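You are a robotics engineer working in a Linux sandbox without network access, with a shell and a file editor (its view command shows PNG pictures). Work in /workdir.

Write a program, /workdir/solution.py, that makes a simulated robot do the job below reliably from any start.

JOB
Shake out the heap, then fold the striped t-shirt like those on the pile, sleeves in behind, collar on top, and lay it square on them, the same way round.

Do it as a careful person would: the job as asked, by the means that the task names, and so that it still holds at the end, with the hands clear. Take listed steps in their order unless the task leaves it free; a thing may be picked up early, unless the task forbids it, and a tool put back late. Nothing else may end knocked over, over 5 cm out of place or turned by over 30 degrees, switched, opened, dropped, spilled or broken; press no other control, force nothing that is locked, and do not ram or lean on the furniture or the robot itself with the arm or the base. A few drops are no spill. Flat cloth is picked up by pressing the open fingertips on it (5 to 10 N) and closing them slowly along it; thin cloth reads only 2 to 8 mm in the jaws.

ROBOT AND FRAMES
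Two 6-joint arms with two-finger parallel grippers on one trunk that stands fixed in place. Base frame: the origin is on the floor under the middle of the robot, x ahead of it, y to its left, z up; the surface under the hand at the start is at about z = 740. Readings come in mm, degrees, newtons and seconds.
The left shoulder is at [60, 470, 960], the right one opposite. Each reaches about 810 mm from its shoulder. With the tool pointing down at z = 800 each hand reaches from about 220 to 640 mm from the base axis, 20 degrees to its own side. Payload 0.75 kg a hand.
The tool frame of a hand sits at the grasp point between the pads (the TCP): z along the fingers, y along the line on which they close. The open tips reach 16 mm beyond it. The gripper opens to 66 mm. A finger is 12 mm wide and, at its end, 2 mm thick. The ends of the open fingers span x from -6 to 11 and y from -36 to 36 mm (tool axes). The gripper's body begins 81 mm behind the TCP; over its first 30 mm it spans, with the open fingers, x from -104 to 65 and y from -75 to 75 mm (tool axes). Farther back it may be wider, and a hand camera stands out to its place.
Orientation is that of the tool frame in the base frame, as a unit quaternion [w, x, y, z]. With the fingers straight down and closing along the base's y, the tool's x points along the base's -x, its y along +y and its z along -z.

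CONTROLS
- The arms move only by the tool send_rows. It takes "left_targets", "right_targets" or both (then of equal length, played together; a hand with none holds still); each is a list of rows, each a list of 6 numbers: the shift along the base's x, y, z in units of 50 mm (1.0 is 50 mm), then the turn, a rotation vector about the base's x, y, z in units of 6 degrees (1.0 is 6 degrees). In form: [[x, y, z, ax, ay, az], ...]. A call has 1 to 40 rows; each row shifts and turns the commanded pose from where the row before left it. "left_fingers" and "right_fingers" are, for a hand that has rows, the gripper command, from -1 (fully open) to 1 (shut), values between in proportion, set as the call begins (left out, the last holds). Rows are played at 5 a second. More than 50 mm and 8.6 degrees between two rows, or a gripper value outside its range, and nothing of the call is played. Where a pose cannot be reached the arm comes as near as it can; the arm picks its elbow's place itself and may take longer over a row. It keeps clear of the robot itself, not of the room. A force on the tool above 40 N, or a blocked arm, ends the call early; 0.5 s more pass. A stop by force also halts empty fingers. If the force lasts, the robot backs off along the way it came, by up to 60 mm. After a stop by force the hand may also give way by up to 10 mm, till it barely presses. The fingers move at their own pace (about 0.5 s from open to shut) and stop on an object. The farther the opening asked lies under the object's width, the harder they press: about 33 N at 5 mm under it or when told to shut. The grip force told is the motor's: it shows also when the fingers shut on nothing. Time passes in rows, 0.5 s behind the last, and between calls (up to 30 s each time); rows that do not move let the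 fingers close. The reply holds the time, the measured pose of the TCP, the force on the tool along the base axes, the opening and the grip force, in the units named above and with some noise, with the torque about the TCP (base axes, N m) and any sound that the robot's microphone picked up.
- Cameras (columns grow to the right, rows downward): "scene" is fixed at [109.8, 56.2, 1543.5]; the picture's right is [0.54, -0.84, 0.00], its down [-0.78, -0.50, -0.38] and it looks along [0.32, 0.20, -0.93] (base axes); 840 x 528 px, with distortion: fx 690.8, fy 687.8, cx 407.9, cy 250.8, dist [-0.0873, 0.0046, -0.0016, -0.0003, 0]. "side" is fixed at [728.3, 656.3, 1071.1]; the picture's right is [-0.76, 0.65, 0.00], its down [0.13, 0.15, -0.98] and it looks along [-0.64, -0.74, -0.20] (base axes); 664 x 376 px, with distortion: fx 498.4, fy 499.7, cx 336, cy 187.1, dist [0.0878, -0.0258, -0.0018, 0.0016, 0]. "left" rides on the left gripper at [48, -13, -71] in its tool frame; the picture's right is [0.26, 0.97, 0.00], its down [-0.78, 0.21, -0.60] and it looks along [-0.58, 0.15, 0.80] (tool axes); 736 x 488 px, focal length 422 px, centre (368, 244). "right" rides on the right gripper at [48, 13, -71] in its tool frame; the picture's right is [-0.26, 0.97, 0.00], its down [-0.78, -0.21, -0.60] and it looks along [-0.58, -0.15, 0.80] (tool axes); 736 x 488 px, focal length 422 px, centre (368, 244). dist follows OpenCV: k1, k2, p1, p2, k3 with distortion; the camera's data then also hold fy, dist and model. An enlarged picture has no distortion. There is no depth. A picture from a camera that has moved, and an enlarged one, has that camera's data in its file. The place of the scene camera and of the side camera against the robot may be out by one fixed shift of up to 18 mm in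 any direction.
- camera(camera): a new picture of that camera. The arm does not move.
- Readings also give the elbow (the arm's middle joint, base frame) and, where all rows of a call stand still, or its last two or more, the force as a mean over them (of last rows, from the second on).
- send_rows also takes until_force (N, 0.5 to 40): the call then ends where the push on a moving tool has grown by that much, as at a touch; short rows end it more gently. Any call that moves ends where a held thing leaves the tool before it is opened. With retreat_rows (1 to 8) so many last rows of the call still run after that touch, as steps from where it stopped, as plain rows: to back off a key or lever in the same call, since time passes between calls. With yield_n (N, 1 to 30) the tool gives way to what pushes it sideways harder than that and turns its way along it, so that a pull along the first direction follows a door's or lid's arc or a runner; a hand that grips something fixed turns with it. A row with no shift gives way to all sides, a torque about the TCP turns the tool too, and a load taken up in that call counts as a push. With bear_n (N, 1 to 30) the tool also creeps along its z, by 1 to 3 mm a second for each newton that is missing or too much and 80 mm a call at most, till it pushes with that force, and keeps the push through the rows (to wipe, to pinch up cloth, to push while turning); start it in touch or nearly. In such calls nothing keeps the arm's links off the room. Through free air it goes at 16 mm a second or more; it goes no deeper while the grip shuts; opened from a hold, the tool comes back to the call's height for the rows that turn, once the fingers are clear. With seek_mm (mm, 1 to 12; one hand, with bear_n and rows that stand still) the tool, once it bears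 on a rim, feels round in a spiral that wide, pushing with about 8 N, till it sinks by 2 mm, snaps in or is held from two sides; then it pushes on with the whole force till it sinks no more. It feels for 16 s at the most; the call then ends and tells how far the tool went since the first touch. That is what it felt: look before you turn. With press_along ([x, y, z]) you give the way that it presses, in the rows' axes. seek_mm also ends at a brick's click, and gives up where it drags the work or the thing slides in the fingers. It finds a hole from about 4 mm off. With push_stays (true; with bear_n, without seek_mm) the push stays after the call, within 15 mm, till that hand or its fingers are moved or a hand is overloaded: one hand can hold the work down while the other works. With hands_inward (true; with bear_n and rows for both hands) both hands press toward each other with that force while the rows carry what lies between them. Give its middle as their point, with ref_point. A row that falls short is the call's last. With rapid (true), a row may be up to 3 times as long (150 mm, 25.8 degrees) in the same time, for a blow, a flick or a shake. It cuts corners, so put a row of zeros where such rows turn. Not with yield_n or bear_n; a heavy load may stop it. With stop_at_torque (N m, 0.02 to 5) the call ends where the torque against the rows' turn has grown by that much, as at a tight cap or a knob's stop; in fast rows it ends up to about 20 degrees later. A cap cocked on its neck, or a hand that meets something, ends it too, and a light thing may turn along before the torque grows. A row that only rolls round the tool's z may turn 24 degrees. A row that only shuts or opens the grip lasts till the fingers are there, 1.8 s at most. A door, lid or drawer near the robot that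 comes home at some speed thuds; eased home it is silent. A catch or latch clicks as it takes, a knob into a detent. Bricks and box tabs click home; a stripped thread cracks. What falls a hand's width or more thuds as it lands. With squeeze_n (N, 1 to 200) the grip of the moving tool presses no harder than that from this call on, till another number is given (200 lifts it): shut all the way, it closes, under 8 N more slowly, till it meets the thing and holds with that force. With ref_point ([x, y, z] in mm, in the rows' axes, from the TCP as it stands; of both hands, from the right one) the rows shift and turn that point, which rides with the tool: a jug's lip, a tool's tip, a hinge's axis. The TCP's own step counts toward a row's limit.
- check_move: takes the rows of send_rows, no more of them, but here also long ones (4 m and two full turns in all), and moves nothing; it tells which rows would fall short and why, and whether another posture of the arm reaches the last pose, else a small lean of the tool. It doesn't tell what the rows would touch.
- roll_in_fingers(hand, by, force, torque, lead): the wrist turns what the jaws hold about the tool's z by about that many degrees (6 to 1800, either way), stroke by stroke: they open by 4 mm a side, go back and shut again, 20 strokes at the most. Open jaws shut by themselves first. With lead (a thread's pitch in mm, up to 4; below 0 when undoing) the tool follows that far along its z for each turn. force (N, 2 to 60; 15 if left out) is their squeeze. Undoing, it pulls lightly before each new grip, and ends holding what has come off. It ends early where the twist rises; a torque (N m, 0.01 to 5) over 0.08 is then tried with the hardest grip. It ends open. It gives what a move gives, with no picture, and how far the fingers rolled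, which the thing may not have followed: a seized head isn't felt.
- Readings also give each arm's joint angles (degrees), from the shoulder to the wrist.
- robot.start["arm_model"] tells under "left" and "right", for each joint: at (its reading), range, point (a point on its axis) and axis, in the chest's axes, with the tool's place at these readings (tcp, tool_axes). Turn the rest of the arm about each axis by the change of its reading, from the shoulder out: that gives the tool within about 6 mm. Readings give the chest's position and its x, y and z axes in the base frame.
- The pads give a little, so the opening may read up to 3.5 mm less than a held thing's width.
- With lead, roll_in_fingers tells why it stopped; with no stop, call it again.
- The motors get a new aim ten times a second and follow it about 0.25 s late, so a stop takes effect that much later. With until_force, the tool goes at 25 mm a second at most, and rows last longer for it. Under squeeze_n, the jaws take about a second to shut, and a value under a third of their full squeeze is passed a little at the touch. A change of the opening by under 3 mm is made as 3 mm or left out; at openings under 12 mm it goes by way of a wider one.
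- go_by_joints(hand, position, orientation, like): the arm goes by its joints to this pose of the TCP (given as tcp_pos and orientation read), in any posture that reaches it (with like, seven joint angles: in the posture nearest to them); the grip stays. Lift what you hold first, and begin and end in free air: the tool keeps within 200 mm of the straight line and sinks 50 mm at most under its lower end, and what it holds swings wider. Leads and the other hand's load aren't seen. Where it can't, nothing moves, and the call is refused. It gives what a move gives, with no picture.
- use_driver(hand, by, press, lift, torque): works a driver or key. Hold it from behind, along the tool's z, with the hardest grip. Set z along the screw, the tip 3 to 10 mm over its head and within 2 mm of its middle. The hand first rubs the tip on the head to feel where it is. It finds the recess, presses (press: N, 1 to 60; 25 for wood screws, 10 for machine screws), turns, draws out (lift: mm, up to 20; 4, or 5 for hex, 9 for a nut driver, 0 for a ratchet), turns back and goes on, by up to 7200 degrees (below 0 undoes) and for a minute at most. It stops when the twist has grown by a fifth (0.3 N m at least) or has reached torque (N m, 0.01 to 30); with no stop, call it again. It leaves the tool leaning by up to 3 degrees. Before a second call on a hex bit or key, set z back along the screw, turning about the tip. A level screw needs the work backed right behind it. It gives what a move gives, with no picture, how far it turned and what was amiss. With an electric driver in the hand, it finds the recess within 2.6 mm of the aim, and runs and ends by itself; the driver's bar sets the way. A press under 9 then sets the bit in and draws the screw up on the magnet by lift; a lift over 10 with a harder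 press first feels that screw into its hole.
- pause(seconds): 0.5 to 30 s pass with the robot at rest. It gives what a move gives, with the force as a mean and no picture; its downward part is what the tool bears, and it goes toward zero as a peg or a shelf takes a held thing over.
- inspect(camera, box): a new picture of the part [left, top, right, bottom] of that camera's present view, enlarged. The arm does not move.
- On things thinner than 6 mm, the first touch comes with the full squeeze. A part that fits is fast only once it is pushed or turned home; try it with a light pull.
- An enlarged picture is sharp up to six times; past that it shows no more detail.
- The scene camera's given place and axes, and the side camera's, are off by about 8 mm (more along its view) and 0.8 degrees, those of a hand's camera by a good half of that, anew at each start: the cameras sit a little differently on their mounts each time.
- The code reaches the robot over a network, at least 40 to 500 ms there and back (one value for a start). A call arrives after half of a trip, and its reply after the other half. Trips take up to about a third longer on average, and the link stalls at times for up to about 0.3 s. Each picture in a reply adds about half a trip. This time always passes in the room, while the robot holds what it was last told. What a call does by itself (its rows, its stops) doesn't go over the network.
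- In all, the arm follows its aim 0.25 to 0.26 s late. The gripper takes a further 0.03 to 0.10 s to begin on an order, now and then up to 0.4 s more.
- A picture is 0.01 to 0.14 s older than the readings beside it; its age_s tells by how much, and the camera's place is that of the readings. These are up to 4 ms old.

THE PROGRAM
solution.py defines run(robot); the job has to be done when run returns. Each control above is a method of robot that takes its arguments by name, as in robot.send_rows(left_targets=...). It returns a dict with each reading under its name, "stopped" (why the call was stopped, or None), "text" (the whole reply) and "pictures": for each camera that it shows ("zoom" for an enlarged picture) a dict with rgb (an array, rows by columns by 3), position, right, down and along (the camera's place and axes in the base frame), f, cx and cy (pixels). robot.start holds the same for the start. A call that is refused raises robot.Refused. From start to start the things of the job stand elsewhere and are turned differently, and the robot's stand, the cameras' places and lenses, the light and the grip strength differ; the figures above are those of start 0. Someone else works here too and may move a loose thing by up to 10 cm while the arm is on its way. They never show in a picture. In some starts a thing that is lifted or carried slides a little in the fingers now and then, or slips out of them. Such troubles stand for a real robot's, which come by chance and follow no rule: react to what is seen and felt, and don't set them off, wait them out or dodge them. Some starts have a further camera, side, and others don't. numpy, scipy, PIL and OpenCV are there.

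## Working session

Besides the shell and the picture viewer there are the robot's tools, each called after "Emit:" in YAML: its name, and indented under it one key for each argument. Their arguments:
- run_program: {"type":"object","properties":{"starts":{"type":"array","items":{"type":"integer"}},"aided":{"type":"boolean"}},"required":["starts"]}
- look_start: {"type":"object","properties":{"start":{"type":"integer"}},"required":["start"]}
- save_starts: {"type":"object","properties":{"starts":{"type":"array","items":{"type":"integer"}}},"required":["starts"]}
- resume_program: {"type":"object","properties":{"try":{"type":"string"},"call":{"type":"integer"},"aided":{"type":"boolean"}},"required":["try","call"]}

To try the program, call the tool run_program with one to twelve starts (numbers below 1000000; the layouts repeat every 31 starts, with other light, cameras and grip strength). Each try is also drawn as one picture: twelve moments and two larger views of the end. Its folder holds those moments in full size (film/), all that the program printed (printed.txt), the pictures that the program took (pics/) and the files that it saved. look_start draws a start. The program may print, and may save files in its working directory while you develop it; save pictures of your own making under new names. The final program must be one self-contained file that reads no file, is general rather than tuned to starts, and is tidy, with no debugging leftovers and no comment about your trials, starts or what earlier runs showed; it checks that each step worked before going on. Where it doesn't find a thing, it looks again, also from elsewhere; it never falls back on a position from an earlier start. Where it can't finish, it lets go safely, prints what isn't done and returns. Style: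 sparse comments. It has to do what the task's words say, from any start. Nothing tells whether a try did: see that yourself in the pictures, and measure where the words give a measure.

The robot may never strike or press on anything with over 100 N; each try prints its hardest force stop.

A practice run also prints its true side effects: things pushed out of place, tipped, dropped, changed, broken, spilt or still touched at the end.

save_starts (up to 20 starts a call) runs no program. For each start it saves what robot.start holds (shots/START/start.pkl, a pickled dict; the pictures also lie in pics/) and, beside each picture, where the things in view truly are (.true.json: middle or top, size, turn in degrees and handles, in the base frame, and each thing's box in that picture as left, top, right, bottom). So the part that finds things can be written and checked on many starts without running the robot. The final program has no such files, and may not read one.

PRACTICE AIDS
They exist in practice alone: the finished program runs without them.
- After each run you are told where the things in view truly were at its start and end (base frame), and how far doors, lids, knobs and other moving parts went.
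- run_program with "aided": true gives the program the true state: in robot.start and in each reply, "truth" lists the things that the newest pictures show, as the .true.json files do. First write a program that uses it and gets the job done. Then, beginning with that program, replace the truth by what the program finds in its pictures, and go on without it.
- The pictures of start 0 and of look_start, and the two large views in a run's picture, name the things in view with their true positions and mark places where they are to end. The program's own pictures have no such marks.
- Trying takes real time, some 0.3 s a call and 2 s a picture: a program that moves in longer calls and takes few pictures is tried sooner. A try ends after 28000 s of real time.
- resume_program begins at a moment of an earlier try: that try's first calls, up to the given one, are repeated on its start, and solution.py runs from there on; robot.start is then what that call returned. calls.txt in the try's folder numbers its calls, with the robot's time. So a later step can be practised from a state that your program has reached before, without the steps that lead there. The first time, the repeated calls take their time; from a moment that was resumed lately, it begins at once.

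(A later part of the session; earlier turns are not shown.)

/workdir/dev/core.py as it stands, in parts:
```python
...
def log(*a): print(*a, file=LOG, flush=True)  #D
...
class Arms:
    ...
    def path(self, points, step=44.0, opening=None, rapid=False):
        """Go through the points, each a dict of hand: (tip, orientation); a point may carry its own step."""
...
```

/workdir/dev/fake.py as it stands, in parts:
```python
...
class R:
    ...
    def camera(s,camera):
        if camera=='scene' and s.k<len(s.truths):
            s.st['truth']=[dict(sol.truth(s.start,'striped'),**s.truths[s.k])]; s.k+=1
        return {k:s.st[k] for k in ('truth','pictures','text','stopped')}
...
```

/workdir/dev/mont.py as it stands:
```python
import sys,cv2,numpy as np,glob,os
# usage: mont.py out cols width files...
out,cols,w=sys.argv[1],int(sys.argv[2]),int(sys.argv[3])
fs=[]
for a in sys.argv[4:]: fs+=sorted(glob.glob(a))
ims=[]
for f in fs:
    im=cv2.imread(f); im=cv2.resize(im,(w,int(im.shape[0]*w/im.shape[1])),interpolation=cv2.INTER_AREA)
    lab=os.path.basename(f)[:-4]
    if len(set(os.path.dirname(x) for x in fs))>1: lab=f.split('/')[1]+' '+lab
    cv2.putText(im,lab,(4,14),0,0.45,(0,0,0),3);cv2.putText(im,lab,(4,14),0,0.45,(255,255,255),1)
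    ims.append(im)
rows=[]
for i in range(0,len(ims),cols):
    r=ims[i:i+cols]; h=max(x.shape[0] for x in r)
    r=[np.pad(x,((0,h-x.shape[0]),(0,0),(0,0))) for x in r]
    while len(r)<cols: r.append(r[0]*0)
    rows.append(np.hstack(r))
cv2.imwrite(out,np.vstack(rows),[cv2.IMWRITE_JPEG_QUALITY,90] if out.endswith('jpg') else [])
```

Emit:
run_program:
  starts: [5,21,22,28,6]
  aided: true

```text
start 5: the program ran to its end; ended at 193 s after 437 calls; force stops 1, the hardest at 40 N; side effects: none; picture: runs/013_start5/film.png
truly, at the start (base frame, mm): striped t-shirt middle [445.0, -12.0, 772.0], its own corners (two of the hem, then the upper outer ends) [[366.0, -1.0, 741.0], [439.0, -8.0, 741.0], [474.0, -119.0, 741.0], [406.0, 74.0, 741.0]], the middle of its top edge [522.0, -51.0, 745.0], 20% lying open; folded red t-shirt middle [372.0, 438.0, 801.0], turned -95.0 degrees; yo-yo middle [240.0, -320.0, 755.0], turned 90.0 degrees; folded grey t-shirt middle [375.0, 429.0, 780.0], turned -94.0 degrees; folded yellow t-shirt middle [375.0, 438.0, 759.0], turned -96.0 degrees; t-shirt board middle [375.0, 437.0, 744.0], turned -95.0 degrees; green shorts middle [423.0, -419.0, 768.0], its own corners (two of the hem, then the upper outer ends) [[377.0, -402.0, 741.0], [404.0, -511.0, 741.0], [454.0, -472.0, 743.0], [471.0, -435.0, 741.0]], the middle of its top edge [543.0, -430.0, 756.0], 25% lying open
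truly, at the end (base frame, mm): striped t-shirt middle [445.0, -12.0, 772.0], its own corners (two of the hem, then the upper outer ends) [[366.0, -1.0, 741.0], [439.0, -8.0, 741.0], [474.0, -119.0, 741.0], [406.0, 74.0, 741.0]], the middle of its top edge [522.0, -51.0, 745.0], 20% lying open; green shorts middle [423.0, -419.0, 768.0], its own corners (two of the hem, then the upper outer ends) [[377.0, -402.0, 741.0], [404.0, -511.0, 741.0], [454.0, -472.0, 743.0], [471.0, -435.0, 741.0]], the middle of its top edge [543.0, -430.0, 756.0], 25% lying open; yo-yo middle [240.0, -320.0, 755.0], turned 90.0 degrees; folded red t-shirt middle [379.0, 449.0, 801.0], turned -95.0 degrees; folded grey t-shirt middle [383.0, 441.0, 780.0], turned -94.0 degrees; folded yellow t-shirt middle [382.0, 448.0, 759.0], turned -96.0 degrees; t-shirt board middle [381.0, 430.0, 744.0], turned -93.0 degrees

start 21: the program ran to its end; ended at 167 s after 98 calls; force stops 1, the hardest at 40 N; side effects: none; picture: runs/013_start21/film.png
truly, at the start (base frame, mm): striped t-shirt middle [421.0, -4.0, 772.0], its own corners (two of the hem, then the upper outer ends) [[343.0, -18.0, 741.0], [414.0, -2.0, 741.0], [481.0, -97.0, 741.0], [358.0, 66.0, 741.0]], the middle of its top edge [507.0, -17.0, 745.0], 21% lying open; yo-yo middle [240.0, -320.0, 755.0], turned 90.0 degrees; folded red t-shirt middle [380.0, 468.0, 801.0], turned -120.0 degrees; folded grey t-shirt middle [379.0, 466.0, 780.0], turned -120.0 degrees; green shorts middle [423.0, -419.0, 768.0], its own corners (two of the hem, then the upper outer ends) [[377.0, -402.0, 741.0], [404.0, -511.0, 741.0], [454.0, -472.0, 743.0], [471.0, -435.0, 741.0]], the middle of its top edge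 [543.0, -430.0, 756.0], 25% lying open; folded yellow t-shirt middle [382.0, 467.0, 759.0], turned -121.0 degrees; t-shirt board middle [382.0, 465.0, 744.0], turned -120.0 degrees; whistle middle [213.0, -441.0, 749.0], turned -98.0 degrees
truly, at the end (base frame, mm): striped t-shirt middle [421.0, -4.0, 772.0], its own corners (two of the hem, then the upper outer ends) [[343.0, -18.0, 741.0], [414.0, -2.0, 741.0], [481.0, -97.0, 741.0], [358.0, 66.0, 741.0]], the middle of its top edge [507.0, -17.0, 745.0], 21% lying open; green shorts middle [423.0, -419.0, 768.0], its own corners (two of the hem, then the upper outer ends) [[377.0, -402.0, 741.0], [404.0, -511.0, 741.0], [454.0, -472.0, 743.0], [471.0, -435.0, 741.0]], the middle of its top edge [543.0, -430.0, 756.0], 25% lying open; yo-yo middle [240.0, -320.0, 755.0], turned 90.0 degrees; folded red t-shirt middle [359.0, 438.0, 801.0], turned -104.0 degrees; whistle middle [213.0, -441.0, 749.0], turned -98.0 degrees; folded grey t-shirt middle [360.0, 429.0, 780.0], turned -105.0 degrees; folded yellow t-shirt middle [361.0, 437.0, 759.0], turned -106.0 degrees; t-shirt board middle [358.0, 421.0, 744.0], turned -101.0 degrees

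start 22: the program ran to its end; ended at 166 s after 102 calls; force stops 1, the hardest at 40 N; side effects: none; picture: runs/013_start22/film.png
truly, at the start (base frame, mm): striped t-shirt middle [437.0, 51.0, 772.0], its own corners (two of the hem, then the upper outer ends) [[361.0, 74.0, 741.0], [432.0, 56.0, 741.0], [449.0, -59.0, 741.0], [412.0, 142.0, 741.0]], the middle of its top edge [508.0, 0.0, 745.0], 21% lying open; yo-yo middle [240.0, -320.0, 755.0], turned 90.0 degrees; folded red t-shirt middle [334.0, 426.0, 801.0], turned -64.0 degrees; folded grey t-shirt middle [339.0, 419.0, 780.0], turned -63.0 degrees; folded yellow t-shirt middle [336.0, 427.0, 759.0], turned -65.0 degrees; green shorts middle [423.0, -419.0, 768.0], its own corners (two of the hem, then the upper outer ends) [[377.0, -402.0, 741.0], [404.0, -511.0, 741.0], [454.0, -472.0, 743.0], [471.0, -435.0, 741.0]], the middle of its top edge [543.0, -430.0, 756.0], 25% lying open; t-shirt board middle [337.0, 427.0, 744.0], turned -64.0 degrees; whistle middle [213.0, -441.0, 749.0], turned -98.0 degrees
truly, at the end (base frame, mm): striped t-shirt middle [440.0, 56.0, 769.0], its own corners (two of the hem, then the upper outer ends) [[360.0, 74.0, 742.0], [432.0, 57.0, 741.0], [449.0, -59.0, 741.0], [412.0, 142.0, 741.0]], the middle of its top edge [508.0, 0.0, 745.0], 21% lying open; green shorts middle [423.0, -419.0, 768.0], its own corners (two of the hem, then the upper outer ends) [[377.0, -402.0, 741.0], [404.0, -511.0, 741.0], [454.0, -472.0, 743.0], [471.0, -435.0, 741.0]], the middle of its top edge [543.0, -430.0, 756.0], 25% lying open; yo-yo middle [240.0, -320.0, 755.0], turned 90.0 degrees; whistle middle [213.0, -441.0, 749.0], turned -98.0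 degrees; folded red t-shirt middle [311.0, 417.0, 801.0], turned -64.0 degrees; folded grey t-shirt middle [317.0, 410.0, 780.0], turned -64.0 degrees; folded yellow t-shirt middle [314.0, 418.0, 759.0], turned -65.0 degrees; t-shirt board middle [313.0, 422.0, 744.0], turned -63.0 degrees

start 28: the program ran to its end; ended at 163 s after 103 calls; force stops 0; side effects: none; picture: runs/013_start28/film.png
truly, at the start (base frame, mm): striped t-shirt middle [456.0, -15.0, 772.0], its own corners (two of the hem, then the upper outer ends) [[377.0, -16.0, 741.0], [450.0, -11.0, 741.0], [501.0, -115.0, 741.0], [405.0, 65.0, 741.0]], the middle of its top edge [539.0, -41.0, 745.0], 21% lying open; yo-yo middle [240.0, -320.0, 755.0], turned 90.0 degrees; folded red t-shirt middle [333.0, 418.0, 801.0], turned -61.0 degrees; green shorts middle [423.0, -419.0, 768.0], its own corners (two of the hem, then the upper outer ends) [[378.0, -402.0, 741.0], [404.0, -511.0, 741.0], [454.0, -472.0, 743.0], [471.0, -435.0, 741.0]], the middle of its top edge [543.0, -429.0, 756.0], 25% lying open; folded grey t-shirt middle [338.0, 412.0, 780.0], turned -60.0 degrees; folded yellow t-shirt middle [335.0, 419.0, 759.0], turned -62.0 degrees; whistle middle [213.0, -441.0, 749.0], turned -98.0 degrees; t-shirt board middle [336.0, 419.0, 744.0], turned -61.0 degrees
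truly, at the end (base frame, mm): striped t-shirt middle [456.0, -15.0, 772.0], its own corners (two of the hem, then the upper outer ends) [[377.0, -16.0, 741.0], [450.0, -11.0, 741.0], [501.0, -115.0, 741.0], [405.0, 65.0, 741.0]], the middle of its top edge [539.0, -41.0, 745.0], 21% lying open; green shorts middle [423.0, -419.0, 768.0], its own corners (two of the hem, then the upper outer ends) [[378.0, -402.0, 741.0], [404.0, -511.0, 741.0], [454.0, -472.0, 743.0], [471.0, -435.0, 741.0]], the middle of its top edge [543.0, -429.0, 756.0], 25% lying open; yo-yo middle [240.0, -320.0, 755.0], turned 90.0 degrees; whistle middle [213.0, -441.0, 749.0], turned -98.0 degrees; folded red t-shirt middle [313.0, 410.0, 801.0], turned -61.0 degrees; folded grey t-shirt middle [320.0, 403.0, 780.0], turned -63.0 degrees; t-shirt board middle [330.0, 430.0, 744.0], turned -68.0 degrees; folded yellow t-shirt middle [318.0, 412.0, 759.0], turned -64.0 degrees

start 6: the program ran to its end; ended at 146 s after 97 calls; force stops 0; side effects: none; picture: runs/013_start6/film.png
truly, at the start (base frame, mm): striped t-shirt middle [483.0, -6.0, 772.0], its own corners (two of the hem, then the upper outer ends) [[404.0, -3.0, 741.0], [477.0, -2.0, 741.0], [522.0, -109.0, 741.0], [436.0, 76.0, 741.0]], the middle of its top edge [564.0, -37.0, 745.0], 21% lying open; folded red t-shirt middle [387.0, 466.0, 801.0], turned -73.0 degrees; folded grey t-shirt middle [393.0, 464.0, 780.0], turned -72.0 degrees; folded yellow t-shirt middle [390.0, 467.0, 759.0], turned -74.0 degrees; t-shirt board middle [391.0, 466.0, 744.0], turned -73.0 degrees; green shorts middle [423.0, -419.0, 768.0], its own corners (two of the hem, then the upper outer ends) [[377.0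, -402.0, 741.0], [404.0, -511.0, 741.0], [454.0, -472.0, 743.0], [471.0, -435.0, 741.0]], the middle of its top edge [543.0, -430.0, 756.0], 25% lying open; whistle middle [213.0, -441.0, 749.0], turned -98.0 degrees
truly, at the end (base frame, mm): striped t-shirt middle [483.0, -6.0, 772.0], its own corners (two of the hem, then the upper outer ends) [[404.0, -3.0, 741.0], [477.0, -2.0, 741.0], [522.0, -109.0, 741.0], [436.0, 76.0, 741.0]], the middle of its top edge [564.0, -37.0, 745.0], 21% lying open; green shorts middle [423.0, -419.0, 768.0], its own corners (two of the hem, then the upper outer ends) [[377.0, -402.0, 741.0], [404.0, -511.0, 741.0], [454.0, -472.0, 743.0], [471.0, -435.0, 741.0]], the middle of its top edge [543.0, -430.0, 756.0], 25% lying open; yo-yo middle [240.0, -320.0, 755.0], turned 90.0 degrees; folded red t-shirt middle [361.0, 466.0, 801.0], turned -74.0 degrees; whistle middle [213.0, -441.0, 749.0], turned -98.0 degrees; folded grey t-shirt middle [367.0, 469.0, 780.0], turned -74.0 degrees; folded yellow t-shirt middle [364.0, 471.0, 759.0], turned -76.0 degrees; t-shirt board middle [365.0, 462.0, 744.0], turned -76.0 degrees
```

```bash
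cd /workdir; grep -E '^(near|pair)' runs/013_start5/log.txt; for s in 5 21 22 28 6; do echo == $s; grep -E '^(PUSH|down|pushed|!!|push off)' runs/013_start$s/log.txt | sed 's/ real=[0-9]*//; s/ t=[0-9.]*//; s/ w[0-9].*//; s/push offset \(-\?[0-9]*\).*/s\1/' | tr '\n' ' ' | sed 's/PUSH/\n/g; s/l:\[ *[0-9.]* *[0-9.]* *\([0-9.]*\)\]/z\1/g; s/  */ /g'; echo; done
```

```text
near 0 -15 . . . . . R7 R21
near 0 0 B12 B12 B10 . . . .
near 0 10 B32 B23 B23 B16 . . .
near 0 20 B46 B34 B33 B32 B24 . .
near 0 30 B55 B46 B45 B43 B38 B28 .
near 30 -15 B30 . R11 R24 R40 R53 R66
near 30 0 B42 B29 B7 . . . .
near 30 10 B49 B41 B23 B14 . . .
near 30 20 B55 B49 B36 B31 B21 . .
near 30 30 B61 B55 B46 B42 B38 B9 .
near 45 -15 B41 B22 R27 R39 R48 R65 R75
near 45 0 B49 B39 B17 . . . .
near 45 10 B55 B45 B31 B10 . . .
near 45 20 B61 B52 B42 B25 B7 . .
near 45 30 B65 B57 B49 B39 B27 B8 .
near 60 -15 B49 R35 R41 R49 R59 R70 R82
near 60 0 B54 B42 B27 B6 . . .
near 60 10 B59 B47 B37 B11 . . .
near 60 20 B63 B53 B45 B23 B12 . .
near 60 30 B67 B58 B50 B34 B21 B4 .
near 90 -15 B60 B47 R54 R59 R68 R77 R86
near 90 0 B61 B48 B28 B6 . . .
near 90 10 B62 B50 B33 B9 . . .
near 90 20 B64 B52 B37 B15 . . .
near 90 30 B66 B55 B42 B22 . . .
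near -30 -15 B31 . . . . . .
near -30 0 B45 B30 B4 . . . .
near -30 10 B52 B42 B21 . . . .
near -30 20 B58 B50 B36 B26 . . .
near -30 30 B63 B58 B46 B39 B20 R13 R19
pair 0 15 . . . . . . | . . . . . .
pair 0 30 . . . . . . | . . . . . .
pair 20 15 . . . . . . | . . . . . .
pair 20 30 . . . . . . | . . . . . .
pair 45 15 . . . . . . | . . . . . .
pair 45 30 . . . . . . | . . . . . .
pair 60 15 . . . . . . | . . . . . .
pair 60 30 . . . . . . | . . . . . .
pair 90 15 . . . . . . | . . . . . .
pair 90 30 . . . . . . | . . . . . .
== 5

 10 -2 20 (372,438 @-5.0) (335,308 @0.0) s18 down z746. e[-1. -0. 8.] F[1. 2. 6.] pushed z742. e[0. 4. 4.] F[6. 2. 0.] 
 10 -2 20 (360,318 @0.0) (372,438 @-5.0) s-14 down z742. e[-1. -1. 4.] F[ 1. -3. 5.] pushed z741. e[-4. -8. 3.] F[ 8. -13. -3.] 
 25 4 20 (366,437 @-5.0) (335,308 @0.0) s13 down z749. e[-3. 1. 5.] F[2. 3. 6.] pushed z745. e[-6. 0. 1.] F[ 8. 4. -6.] 
 25 4 20 (355,315 @0.0) (372,438 @-5.0) s-17 down z749. e[-5. -1. 5.] F[1. 0. 5.] pushed z742. e[-4. -3. -2.] F[ 8. -8. -2.] 
 10 3 10 (358,444 @-4.0) (335,308 @0.0) s8 down z749. e[-2. 0. 6.] F[3. 2. 5.] pushed z743. e[-3. 1. -0.] F[10. 3. -3.] 
 10 3 10 (354,317 @0.0) (372,438 @-5.0) s-19 down z749. e[-3. -3. 6.] F[ 2. -3. 6.] pushed z742. e[-6. -2. -1.] F[ 8. -6. -4.] 
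 25 -2 20 (358,446 @-4.0) (335,308 @0.0) s8 down z744. e[-3. -1. 6.] F[-3. 1. 10.] !! z744. e[ 4. 19. 6.] F[-8. -2. 1.] 
 25 -2 20 (348,344 @-1.0) (372,438 @-5.0) s-29 down z748. e[-2. 3. 10.] F[-4. 2. 18.] pushed z748. e[ 4. -7. 10.] F[ 5. -15. 20.] 
== 21

 10 -2 20 (380,468 @-30.0) (335,338 @0.0) s-34 down z744. e[-3. 1. 6.] F[0. 1. 5.] pushed z742. e[1. 6. 4.] F[ 8. 11. 3.] 
 10 -2 20 (346,349 @-1.0) (380,468 @-30.0) s-45 down z746. e[-4. 1. 8.] F[ 1. -2. 5.] pushed z741. e[-5. -1. 3.] F[ 6. -6. -6.] 
 25 4 20 (378,477 @-26.0) (335,338 @0.0) s-26 down z752. e[-2. 3. 8.] F[2. 3. 4.] pushed z747. e[-6. 1. 3.] F[ 8. 6. -8.] 
 25 4 20 (348,354 @2.0) (380,468 @-30.0) s-55 down z752. e[-2. 1. 8.] F[ 0. -1. 4.] pushed z748. e[-4. 0. 4.] F[ 8. -8. -8.] !! z748. e[ 18. 40. -136.] F[ 7. -6. -10.] 
 10 3 10 (367,484 @-25.0) (335,338 @0.0) s-32 down z745. e[-2. 3. 2.] F[1. 1. 5.] pushed z742. e[ 1. 6. -1.] F[ 7. 3. -2.] 
 10 3 10 (354,358 @3.0) (380,468 @-30.0) s-55 down z744. e[-1. 1. 1.] F[-1. -1. 5.] pushed z741. e[-2. 1. -2.] F[ 7. -7. 1.] 
 25 -2 20 (376,486 @-25.0) (335,338 @0.0) s-25 down z744. e[-3. 2. 6.] F[-10. -4. 17.] !! z745. e[44. 89. 7.] F[-7. -4. 2.] 
 25 -2 20 (359,438 @-14.0) (380,468 @-30.0) s-111 !! z789. e[-2. -3. 51.] F[-1. -2. 7.] 
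== 22

 10 -2 20 (334,426 @26.0) (335,296 @0.0) s63 down z745. e[-1. 1. 7.] F[1. 1. 5.] pushed z742. e[-6. 1. 4.] F[-10. 2. 4.] 
 10 -2 20 (368,302 @4.0) (334,426 @26.0) s33 down z743. e[-4. -1. 5.] F[ 2. -2. 4.] pushed z741. e[-2. -1. 3.] F[10. -7. 3.] 
 25 4 20 (331,423 @28.0) (335,296 @0.0) s66 down z752. e[-2. -0. 8.] F[-0. 2. 6.] pushed z751. e[-2. 2. 7.] F[-9. 3. 8.] 
 25 4 20 (338,307 @1.0) (334,426 @26.0) s19 down z750. e[-2. 0. 6.] F[ 2. -3. 5.] pushed z744. e[-6. 2. -0.] F[11. -8. -2.] 
 10 3 10 (318,421 @23.0) (335,296 @0.0) s42 down z751. e[0. 0. 8.] F[-0. 2. 6.] pushed z749. e[-2. 4. 6.] F[-11. 4. 8.] 
 10 3 10 (337,303 @2.0) (334,426 @26.0) s14 down z749. e[-2. 0. 6.] F[ 2. -2. 5.] pushed z741. e[-5. -1. -2.] F[11. -6. -2.] 
 25 -2 20 (311,417 @26.0) (335,296 @0.0) s43 down z746. e[1. 1. 8.] F[-2. 2. 14.] !! z745. e[-82. 145. 7.] F[ 1. -4. -1.] 
 25 -2 20 (311,417 @26.0) (334,426 @26.0) s1327 down z745. e[-2. -0. 7.] F[ 1. -2. 12.] pushed z744. e[-11. -11. 6.] F[-19. -3. 18.] 
== 28

 25 -2 20 (333,418 @29.0) (335,288 @0.0) s70 down z746. e[-1. 0. 8.] F[-2. 1. 7.] pushed z744. e[-3. 4. 6.] F[-11. 2. 8.] 
 25 -2 20 (353,299 @1.0) (333,418 @29.0) s34 down z746. e[-2. 0. 8.] F[ 1. -3. 10.] pushed z744. e[ 1. -1. 6.] F[13. -7. 9.] 
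 10 -2 20 (328,419 @27.0) (335,288 @0.0) s60 down z748. e[-2. 1. 10.] F[3. 3. 6.] pushed z741. e[-5. 4. 3.] F[-7. 2. 4.] 
 10 -2 20 (355,294 @-1.0) (333,418 @29.0) s38 down z744. e[-4. 3. 6.] F[ 2. -4. 4.] pushed z742. e[-2. -1. 4.] F[ 9. -4. 5.] 
 25 4 20 (329,422 @27.0) (335,288 @0.0) s60 down z753. e[-2. 1. 9.] F[-0. 2. 6.] pushed z750. e[-4. 2. 6.] F[-10. 0. 9.] 
 25 4 20 (339,311 @5.0) (333,418 @29.0) s17 down z749. e[-3. 1. 5.] F[ 0. -2. 4.] pushed z745. e[ -6. -10. 1.] F[10. -9. 7.] 
 10 3 10 (318,397 @29.0) (335,288 @0.0) s61 down z752. e[-2. 3. 9.] F[1. 2. 8.] pushed z749. e[-3. 5. 6.] F[-10. 4. 7.] 
 10 3 10 (334,289 @0.0) (333,418 @29.0) s17 down z747. e[-4. 2. 4.] F[ 2. -3. 5.] pushed z742. e[-2. -1. -1.] F[11. -6. 3.] 
== 6

 10 3 10 (387,466 @17.0) (335,336 @0.0) s89 down z749. e[-3. -1. 6.] F[2. 0. 6.] pushed z742. e[-5. 3. -1.] F[11. 2. -4.] 
 10 3 10 (405,345 @2.0) (387,466 @17.0) s21 down z748. e[ 0. -0. 5.] F[ 2. -3. 4.] pushed z742. e[-4. -1. -1.] F[13. -6. 1.] 
 25 -2 20 (381,467 @19.0) (335,336 @0.0) s89 down z745. e[-1. -0. 7.] F[-2. 1. 9.] pushed z745. e[ 4. 16. 7.] F[14. 12. 0.] 
 25 -2 20 (390,365 @5.0) (387,466 @17.0) s5 down z745. e[-1. 1. 7.] F[-3. 2. 10.] pushed z744. e[ 1. -1. 6.] F[12. -8. 9.] 
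 10 -2 20 (368,468 @20.0) (335,336 @0.0) s78 down z745. e[-2. 1. 7.] F[-1. 1. 6.] pushed z741. e[-2. 2. 3.] F[11. 3. 7.] 
 10 -2 20 (370,348 @5.0) (387,466 @17.0) s-16 down z742. e[-1. 0. 4.] F[ 1. -1. 5.] pushed z741. e[ 2. -2. 3.] F[11. -5. 4.] 
 25 4 20 (352,461 @19.0) (335,336 @0.0) s63 down z751. e[-3. 1. 7.] F[0. 0. 6.] pushed z745. e[-3. 4. 1.] F[ 7. 4. -0.] 
 25 4 20 (374,352 @4.0) (387,466 @17.0) s-10 down z750. e[-2. 1. 6.] F[ 3. -3. 4.] pushed z744. e[-1. -2. 0.] F[10. -5. 2.] 
```

```bash
cd /workdir
grep -h "other arm" runs/0{08,10}*/log.txt | cut -c1-150 | sort | uniq -c | head -5
cat > dev/cal.py <<'E'
import sys,glob,json,cv2,numpy as np
sys.path.insert(0,'dev')
def proj(p,X):
    d=X-p['position']; x=d@p['right']/(d@p['along']); y=d@p['down']/(d@p['along'])
    k=p.get('dist',np.zeros(5)); r2=x*x+y*y; f=1+k[0]*r2+k[1]*r2*r2
    return np.stack([(x*f+2*k[2]*x*y+k[3]*(r2+2*x*x))*p['f']+p['cx'],(y*f+k[2]*(r2+2*y*y)+2*k[3]*x*y)*p.get('fy',p['f'])+p['cy']],-1)
def load(f):
    p={k:np.array(v) for k,v in json.load(open(f[:-4]+'.json')).items()}; p['rgb']=cv2.imread(f)[...,::-1].copy(); return p
def cal(d):
    L=[np.array(l.split()[1:],float) for l in open(d+'/log.txt') if l.startswith('CAL')]
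    fs=sorted(glob.glob(d+'/pics/*scene.png'))[1:]
    for i,l in enumerate(L):
        yield l[:5],load(fs[2*i]),load(fs[2*i+1]),[(l[5+12*j:8+12*j],l[8+12*j:17+12*j].reshape(3,3)) for j in range(2)]
if __name__=='__main__':
    rows=[]
    for s in (5,21,28,6):
        row=[]
        for par,a,b,H in cal(f'runs/013_start{s}'):
            for t,R in H:
                uv=proj(b,t); im=cv2.getRectSubPix(b['rgb'],(70,70),tuple(map(float,uv))); im=cv2.resize(im,(105,105),interpolation=cv2.INTER_CUBIC)
                cv2.drawMarker(im,(52,52),(255,0,0),0,7); row.append(im[...,::-1])
        rows.append(np.hstack(row))
    cv2.imwrite('view/a.png',np.vstack(rows))
E
python3 dev/cal.py; ls runs/013_start5/pics | grep png | head -12 | tr '\n' ' '
```

```text
      2     ['left hand out of reach, approached as far as the arm can: row 1 (row 1: the arm would meet the other arm; short by 10.0 mm and 1.0 degrees)']
      2     ['left hand out of reach, approached as far as the arm can: row 1 (row 1: the arm would meet the other arm; short by 18.0 mm and 2.0 degrees)', 'r
      4     ['left hand out of reach, approached as far as the arm can: row 1 (row 1: the arm would meet the other arm; short by 19.0 mm and 2.0 degrees)', 'r
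      1     ['left hand out of reach, approached as far as the arm can: row 1 (row 1: the arm would meet the other arm; short by 21.0 mm and 0.0 degrees)']
      4     ['left hand out of reach, approached as far as the arm can: row 1 (row 1: the arm would meet the other arm; short by 21.0 mm and 2.0 degrees)', 'r
000_left.png 000_right.png 000_scene.png 000_side.png 346_scene.png 348_scene.png 349_left.png 350_right.png 353_scene.png 355_scene.png 356_left.png 357_right.png 
```

View /workdir/view/a.png

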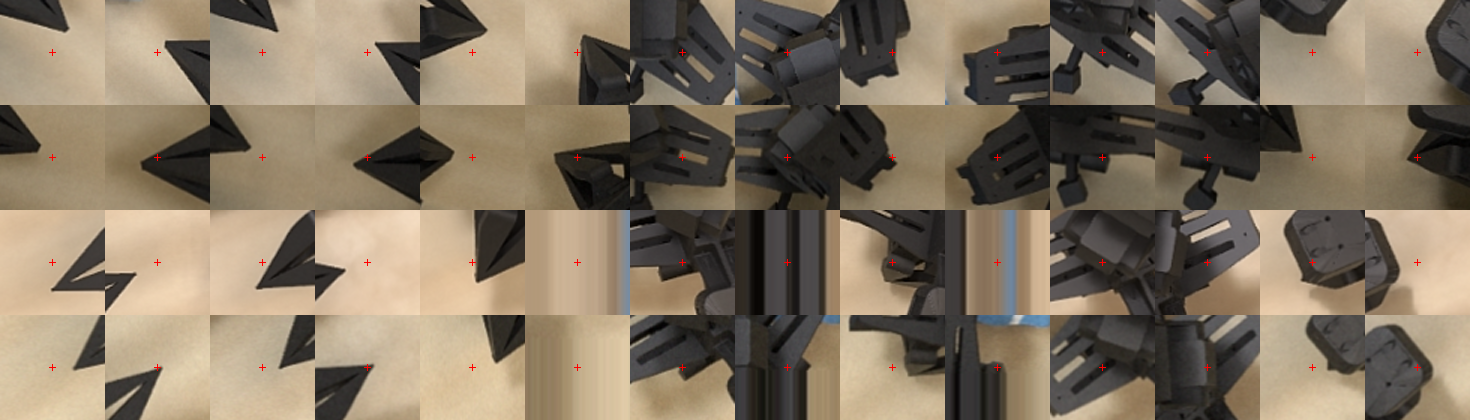

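```bash
cd /workdir; cat > dev/tiperr.py <<'E'
import re,glob,numpy as np
np.set_printoptions(suppress=True,precision=0,linewidth=200)
num=lambda s:[np.array(x.split(),float) for x in re.findall(r'\[([-0-9. ]+)\]',s)]
for d in sorted(glob.glob('runs/012*')):
    L=open(d+'/log.txt').read().split('\n'); out=[]; n=0
    for i,l in enumerate(L):
        if l.startswith(('high','laid')):
            a=num(l); t=num(L[i+1]); n+=1
            if n<=2: out+= [t[3]-a[0], t[2]-a[3]]
    print(d[-7:],*out)
E
python3 dev/tiperr.py
cat > dev/cal2.py <<'E'
import sys; sys.path.insert(0,'dev')
from cal import *
from plate import rays
E
python3 - <<'E'
import sys; sys.path.insert(0,'/workdir/dev')
import os; os.chdir('/workdir')
from cal import *
np.set_printoptions(suppress=True,precision=0,linewidth=200)
def rays(p,uv):
    K=np.array([[p['f'],0,p['cx']],[0,p.get('fy',p['f']),p['cy']],[0,0,1]],float)
    n=cv2.undistortPoints(np.array(uv,float).reshape(-1,1,2),K,np.array(p.get('dist',np.zeros(5)),float)).reshape(-1,2)
    return n[:,:1]*p['right']+n[:,1:]*p['down']+p['along']
for s in (5,21,22,28,6):
    out=[]
    for par,a,b,H in list(cal(f'runs/013_start{s}'))[:3]:
        for t,R in H:
            uv=proj(b,t)
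            if not(30<uv[0]<810 and 30<uv[1]<498): out.append('-'); continue
            ga,gb=a['rgb'].max(2).astype(float),b['rgb'].max(2).astype(float)
            m=(gb<0.55*ga)&(gb<90); v,u=np.nonzero(m); P=np.stack([u,v],1); P=P[np.linalg.norm(P-uv,axis=1)<60]
            dirn=proj(b,t+R[:,2]*5)-uv; dirn/=np.linalg.norm(dirn); k=P@dirn; q=P[k>k.max()-1.2].mean(0)
            r=rays(b,q)[0]; X=b['position']+r*(t[2]-b['position'][2])/r[2]; out.append((X-t)[:2])
    print(s,*out)
E
```

```text
start10 [ 1. 12.  1.] [ -3. -11.  -1.] [0. 8. 3.] [  0. -12.  -1.]
start13 [ 3. 11. -3.] [ -2. -10.  10.] [ 1. 10.  0.] [  2. -10.   9.]
_start2 [ 10.   5. -19.] [ -1. -12.   0.] [  0.   5. -21.] [-1. -9.  3.]
start20 [1. 9. 0.] [ -1. -14.   3.] [0. 6. 3.] [  0. -11.   7.]
start21 [-1.  6.  4.] [  1. -12.  -3.] [0. 5. 4.] [ -1. -11.   1.]
start22 [-1.  5.  2.] [  0. -10.   3.] [1. 8. 4.] [ 0. -9.  6.]
start27 [-1.  6.  4.] [ -3. -15.   1.] [1. 5. 5.] [  0. -13.   3.]
start28 [-2.  2.  5.] [  0. -19.  -1.] [2. 4. 5.] [  0. -16.   4.]
_start5 [0. 7. 2.] [  2. -11.   0.] [1. 6. 4.] [  0. -11.   3.]
_start6 [ 0. 12. -3.] [  1. -11.  -6.] [ 2. 14. -3.] [ 0. -9. -4.]
_start8 [ 0.  5. -1.] [-2. -7. -4.] [0. 8. 3.] [ 0. -6. -4.]
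_start9 [  8.   7. -15.] [-3. -7.  5.] [  3.   5. -20.] [ 0. -8.  5.]
5 [20.  3.] [ 9. -1.] [20.  2.] [ 9. -1.] [22.  4.] [14.  3.]
21 [ 4. 13.] [-7. 10.] [ 4. 12.] [-7.  7.] [-0. 18.] [-2. 18.]
22 [-5. 13.] [ 3. -9.] [-11.  13.] [-1. -7.] [-6. 17.] [  7. -10.]
28 [17. -8.] [  1. -17.] [ 16. -11.] [ -1. -18.] [13. -2.] -
6 [10. 13.] [2. 1.] [ 8. 11.] [1. 3.] [ 7. 17.] -
```

```bash
cd /workdir; cat > dev/vis0.py <<'E'
import pickle,json,glob,numpy as np,cv2,sys
sys.path.insert(0,'dev')
from cal import proj,load
np.set_printoptions(suppress=True,precision=2,linewidth=200)
X,Y=np.meshgrid(np.arange(760,150,-2.),np.arange(760,-400,-2.),indexing='ij')
def top(p,z=745):
    uv=proj(p,np.stack([X,Y,X*0+z],-1)).astype('f4'); return cv2.remap(cv2.GaussianBlur(p['rgb'],(0,0),0.7),uv[...,0],uv[...,1],cv2.INTER_LINEAR)
if __name__=='__main__':
    out=[]
    for s in range(0,40):
        p=pickle.load(open(f'shots/{s}/start.pkl','rb'))['pictures']['scene']; im=top(p).astype(float)+4
        L=np.log(im); f=np.stack([L[...,1]-L[...,0],L[...,2]-L[...,0],L.mean(-1)],-1)
        ok=(im.sum(-1)>15)&(X>220)&(X<720)
        br=ok&(f[...,2]>np.percentile(f[...,2][ok],45)); ref=np.median(f[br],0); q=f-ref
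        blue=q[...,1]>0.7; red=q[...,0]<-0.35; green=(q[...,0]>0.33)&(q[...,1]<0.45)&(q[...,0]>q[...,1]*0.75)
        if s%4==0: print(s,'ref',ref,'blue',np.median(q[blue&ok],0),'red',np.median(q[red&ok],0) if (red&ok).any() else 0,'green',np.median(q[green&ok],0) if (green&ok).any() else 0,'table sd',np.percentile(q[br],[15,85],axis=0).T.ravel())
        v=np.clip(im*(150/np.exp(ref[2])),0,255).astype('u1')//2; v[blue]=(0,80,255); v[red]=(255,0,0); v[green]=(0,255,0)
        out.append(cv2.resize(v,(290,152),interpolation=cv2.INTER_AREA)[...,::-1])
    cv2.imwrite('view/a.jpg',np.vstack([np.hstack(out[i:i+5]) for i in range(0,40,5)]))
E
python3 dev/vis0.py
```

```text
0 ref [-0.18 -0.46  5.1 ] blue [ 0.45  0.9  -0.31] red [-0.6  -0.52 -0.69] green [ 0.37  0.2  -0.89] table sd [-0.02  0.02 -0.05  0.05 -0.1   0.05]
4 ref [-0.13 -0.34  5.19] blue [ 0.44  0.87 -0.3 ] red [-0.6  -0.51 -0.65] green [ 0.36  0.18 -0.98] table sd [-0.02  0.02 -0.05  0.04 -0.09  0.05]
8 ref [-0.07 -0.22  5.15] blue [ 0.44  0.84 -0.31] red [-0.62 -0.55 -0.69] green [ 0.38  0.16 -0.9 ] table sd [-0.02  0.01 -0.04  0.04 -0.08  0.07]
12 ref [-0.15 -0.41  5.35] blue [ 0.38  0.77 -0.25] red [-0.64 -0.6  -0.67] green 0 table sd [-0.03  0.05 -0.06  0.07 -0.05  0.05]
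16 ref [-0.16 -0.4   5.19] blue [ 0.41  0.79 -0.37] red [-0.62 -0.56 -0.71] green [ 0.37  0.19 -0.71] table sd [-0.02  0.02 -0.04  0.05 -0.07  0.05]
20 ref [-0.11 -0.36  5.36] blue [ 0.39  0.82 -0.25] red [-0.65 -0.59 -0.67] green [ 0.34  0.13 -0.82] table sd [-0.05  0.06 -0.07  0.12 -0.26  0.07]
24 ref [-0.18 -0.48  5.14] blue [ 0.44  0.9  -0.31] red [-0.6  -0.51 -0.61] green 0 table sd [-0.01  0.01 -0.04  0.04 -0.07  0.07]
28 ref [-0.14 -0.34  5.24] blue [ 0.43  0.84 -0.4 ] red [-0.61 -0.54 -0.67] green [ 0.38  0.17 -0.94] table sd [-0.02  0.02 -0.06  0.06 -0.14  0.08]
32 ref [-0.12 -0.36  5.14] blue [ 0.43  0.86 -0.28] red [-0.61 -0.54 -0.58] green [ 0.38  0.19 -0.7 ] table sd [-0.02  0.03 -0.07  0.08 -0.16  0.08]
36 ref [-0.17 -0.4   5.23] blue [ 0.43  0.87 -0.27] red [-0.62 -0.55 -0.67] green [ 0.38  0.18 -0.78] table sd [-0.02  0.03 -0.05  0.05 -0.15  0.09]
```

View /workdir/view/a.jpg

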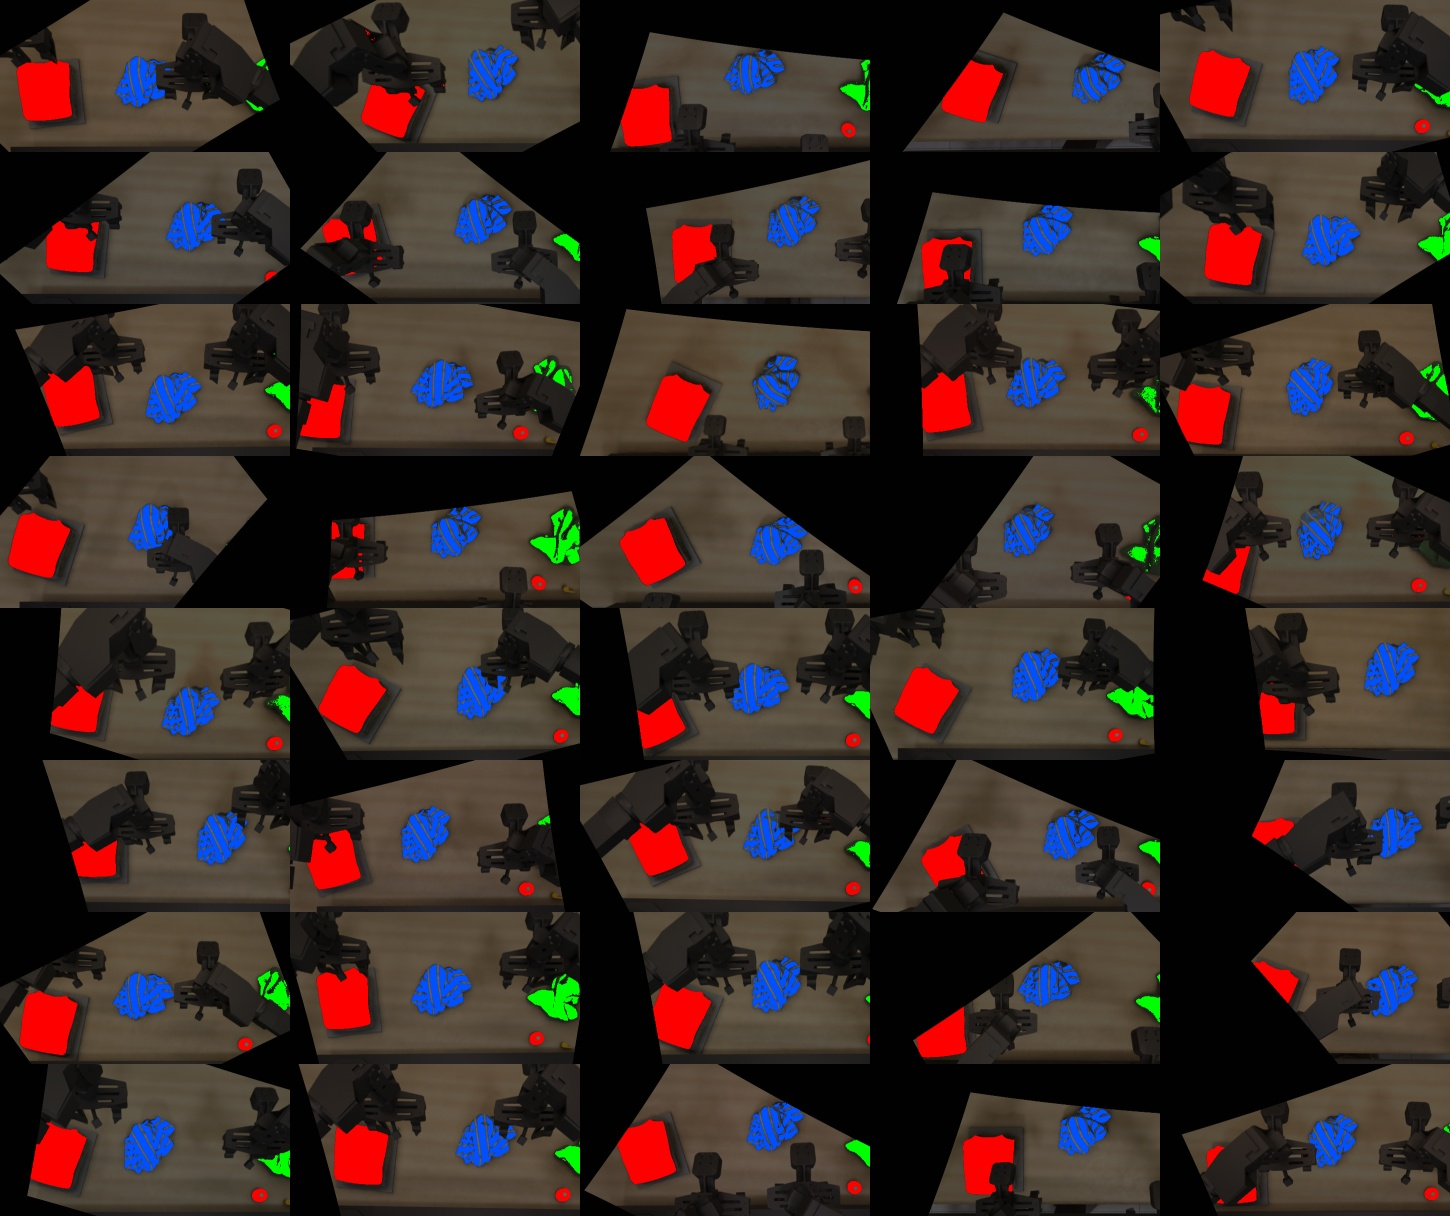

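```bash
cd /workdir; cat > dev/vis1.py <<'E'
import sys,re; sys.path.insert(0,'dev')
from vis0 import *
np.set_printoptions(precision=0)
num=lambda s:[np.array(x.split(),float) for x in re.findall(r'\[([-0-9. ]+)\]',s)]
def feats(p,z=745):
    im=top(p,z).astype(float)+4; L=np.log(im); f=np.stack([L[...,1]-L[...,0],L[...,2]-L[...,0],L.mean(-1)],-1)
    ok=(im.sum(-1)>15)&(X>220)&(X<720); br=ok&(f[...,2]>np.percentile(f[...,2][ok],45)); return f-np.median(f[br],0)
for s in (5,21,22,28,6,8,9,10,13,20,2,27):
    d=f'runs/012_start{s}'; L=open(d+'/log.txt').read().split('\n'); fs=sorted(glob.glob(d+'/pics/*scene.png'))[1:3]
    T=[num(L[i+1]) for i,l in enumerate(L) if l.startswith(('first','second'))]; out=[]
    for f,t in zip(fs,T):
        q=feats(load(f),746); m=cv2.morphologyEx(((q[...,1]>0.5)&(q[...,2]>-1.0)&(X>175)).astype('u1'),cv2.MORPH_CLOSE,np.ones((9,9))); m=cv2.morphologyEx(m,cv2.MORPH_OPEN,np.ones((3,3)))
        n,lab,st,_=cv2.connectedComponentsWithStats(m); m=lab==1+st[1:,4].argmax(); P=np.stack([X[m],Y[m]],1)
        for k,c in zip((1,-1),t[:2]):
            sc=P@np.array([-1,k]); out.append(P[sc>sc.max()-5].mean(0)-c[:2])
    print(s,*out)
E
python3 dev/vis1.py
```

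```text
5 [18. -0.] [20.  1.] [20. -3.] [20. -3.]
21 [4. 5.] [8. 6.] [ 3. 15.] [8. 5.]
22 [-7.  7.] [-6.  0.] [-9.  4.] [-10.   0.]
28 [  6. -24.] [  8. -23.] [  7. -25.] [  8. -21.]
6 [8. 1.] [8. 3.] [11. -0.] [7. 5.]
8 [ -6. -19.] [ -7. -20.] [ -5. -22.] [-12. -16.]
9 [-5. 20.] [-6. 22.] [-6. 18.] [-15.  25.]
10 [ 7. -2.] [12. -3.] [ 8. -3.] [ 7. -2.]
13 [ 2. 16.] [ 2. 11.] [ 2. 13.] [-4.  8.]
20 [-22.   0.] [-20.  -2.] [-21.  -2.] [-26.   2.]
2 [ 4. 11.] [ 6. 16.] [6. 9.] [ 6. 14.]
27 [ 15. -13.] [14. -7.] [ 15. -10.] [ 11. -11.]
```

```bash
cd /workdir; python3 dev/mont.py view/a.jpg 4 368 runs/013_start5/pics/{349_left,350_right,356_left,357_right}.png shots/{0,5,12}/pics/000_left.png shots/0/pics/000_right.png $(ls runs/013_start5/pics/*left.png | tail -3) $(ls runs/013_start5/pics/*right.png | tail -2 | head -1); cat shots/5/pics/000_left.json; cat shots/6/pics/000_left.json
```

```text
{"position": [311.3, 202.4, 1116.6], "right": [-0.2541, 0.9672, 0.0087], "down": [0.7808, 0.1999, 0.5919], "along": [0.5708, 0.1572, -0.8059], "f": 421.6, "cx": 368.0, "cy": 244.0, "age_s": 0.043}{"position": [303.5, 215.3, 1126.7], "right": [-0.2548, 0.9669, 0.0096], "down": [0.7802, 0.1998, 0.5927], "along": [0.5712, 0.1585, -0.8054], "f": 421.6, "cx": 368.0, "cy": 244.0, "age_s": 0.021}
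```

View /workdir/view/a.jpg

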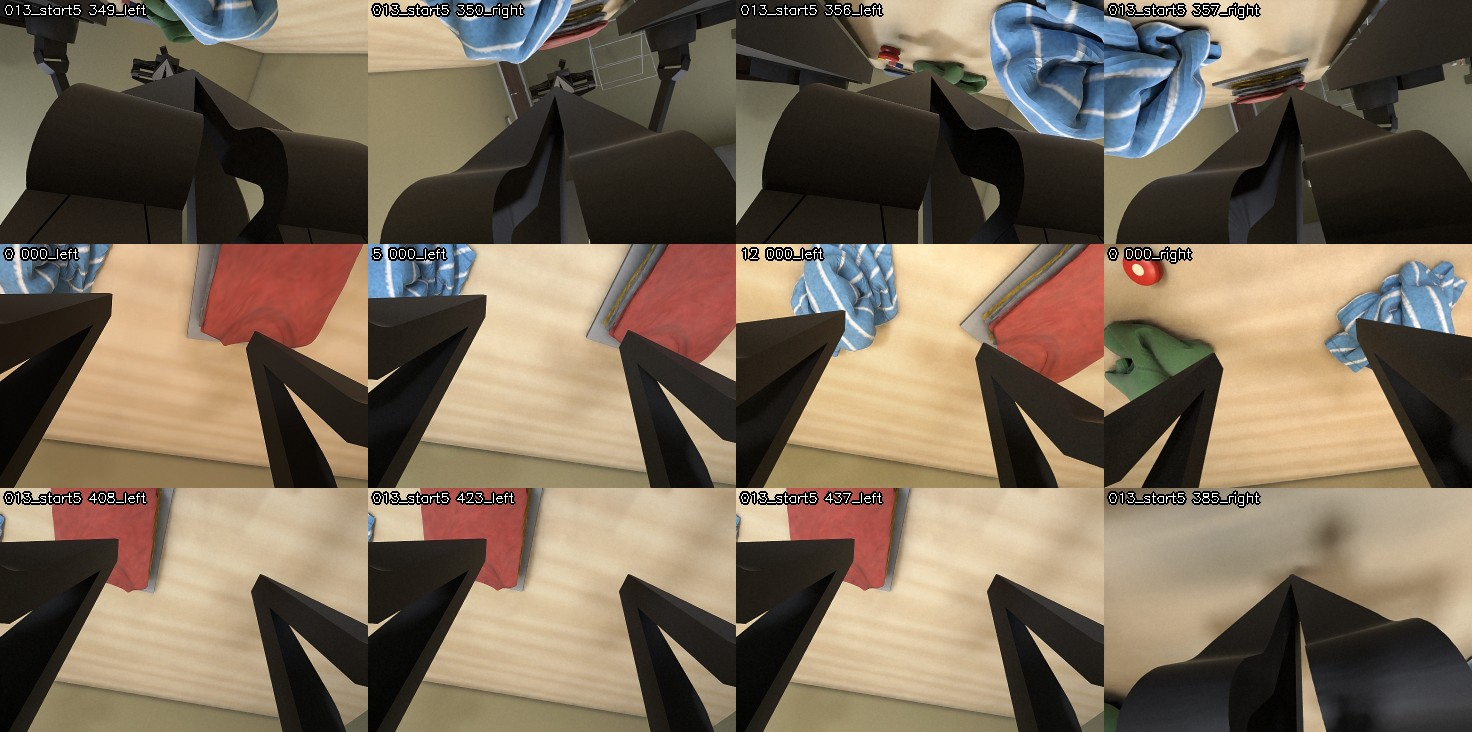

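```bash
cd /workdir; cat > dev/vis2.py <<'E'
import sys,re; sys.path.insert(0,'dev')
from vis0 import *
from scipy.optimize import minimize
np.set_printoptions(precision=0)
def classes(p,z):
    uv=proj(p,np.stack([X,Y,X*0+z],-1)).astype('f4'); ahead=(np.stack([X,Y,X*0+z],-1)-p['position'])@p['along']>10
    im=cv2.remap(p['rgb'],uv[...,0],uv[...,1],cv2.INTER_LINEAR).astype(float)+4; L=np.log(im)
    known=(im.max(-1)>75)&ahead; red=known&(L[...,1]-L[...,0]<-0.5)
    return red,cv2.erode(known.astype('u1'),np.ones((3,3)))>0
def fit(red,known,c,a):
    edge=known&(cv2.morphologyEx(red.astype('u1'),cv2.MORPH_GRADIENT,np.ones((7,7)))>0)&(np.hypot(X-c[0],Y-c[1])<200)
    P=np.stack([X[edge],Y[edge]],1); r=red[edge]*2-1.
    def cost(v):
        t=np.radians(v[2]); d=P-v[:2]; s=d@[np.cos(t),np.sin(t)]; w=d@[-np.sin(t),np.cos(t)]
        return -(r*np.tanh(np.minimum(112-abs(s),94-abs(w))/3)).sum()
    return min((minimize(cost,[c[0]+i,c[1]+j,a],method='Nelder-Mead',options=dict(initial_simplex=np.array([c[0]+i,c[1]+j,a])+np.array([[0,0,0],[6,0,0],[0,6,0],[0,0,3]]))) for i in(-15,0,15) for j in (-15,0,15)),key=lambda r:r.fun).x
for s in range(40):
    st=pickle.load(open(f'shots/{s}/start.pkl','rb')); T=[t for f in glob.glob(f'shots/{s}/pics/*.true.json') for t in json.load(open(f))['things'] if 'red t' in t['name']]
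    if not T: continue
    t=T[0]; p=st['pictures']['left']; red,known=classes(p,806)
    if red.sum()*4<15000: continue
    v=fit(red,known,t['centre'],t['yaw']+90); print(s,np.array(st['left_tcp_pos']),v-[*t['centre'][:2],t['yaw']+90],red.sum()*4,end=' | ')
E
python3 dev/vis2.py
```

```text
0 [ 384.  376. 1028.] [-25.  -6.   5.] 24340 | 1 [ 286.   47. 1064.] [-15.   6.  -8.] 26424 | 3 [ 284.   58. 1056.] [-17.   4.  -1.] 19172 | 4 [ 426.  352. 1063.] [-6. -0.  4.] 21124 | 5 [ 359.  216. 1045.] [-22.   6.  -4.] 24304 | 6 [ 351.  228. 1055.] [ 8. 19.  1.] 32136 | 7 [346.  73. 976.] [27. 17. -4.] 26244 | 8 [ 356.  219. 1058.] [-11.  -5.  -4.] 21152 | 9 [ 312.  168. 1077.] [-39.   3.  -1.] 27784 | 10 [ 378.  178. 1002.] [-7. -8.  1.] 15656 | 11 [ 343.  387. 1062.] [14.  1. -5.] 29388 | 12 [ 341.   98. 1038.] [-1. 25. -5.] 27020 | 14 [ 392.  325. 1051.] [-10. -15.  -3.] 16344 | 15 [ 434.  398. 1029.] [-5. 17. -6.] 21028 | 16 [ 421.  339. 1009.] [-30.  -6.  -0.] 16468 | 18 [ 328.  261. 1087.] [17. 11. -3.] 29524 | 19 [ 340.  244. 1028.] [-26.   3.  -6.] 20764 | 20 [ 311.  171. 1086.] [ 4. -3. -3.] 28180 | 21 [ 360.  213. 1064.] [ 20.  19. -10.] 26516 | 22 [ 320.  152. 1047.] [-10.   2.  -8.] 21300 | 24 [ 286.   48. 1052.] [-13.  20.  -5.] 32588 | 26 [ 346.  414. 1100.] [ 1.  6. -2.] 32984 | 27 [ 319.  154. 1053.] [ 30. -14.  -8.] 18220 | 28 [ 314.  163. 1093.] [-13.  15.   1.] 30676 | 29 [ 288.   38. 1041.] [18. 18.  1.] 22428 | 31 [384. 391. 999.] [-25.   7.   0.] 25340 | 32 [ 345.   80. 1026.] [-15.   6.  -5.] 19716 | 35 [ 407.  265. 1050.] [ 2.  1. -3.] 26256 | 36 [ 353.  225. 1024.] [-10.  16.  -4.] 25296 | 38 [346.  74. 976.] [-3. -6. 19.] 21436 | 39 [ 320.  151. 1060.] [-13. -10.  -5.] 22236 | 
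```

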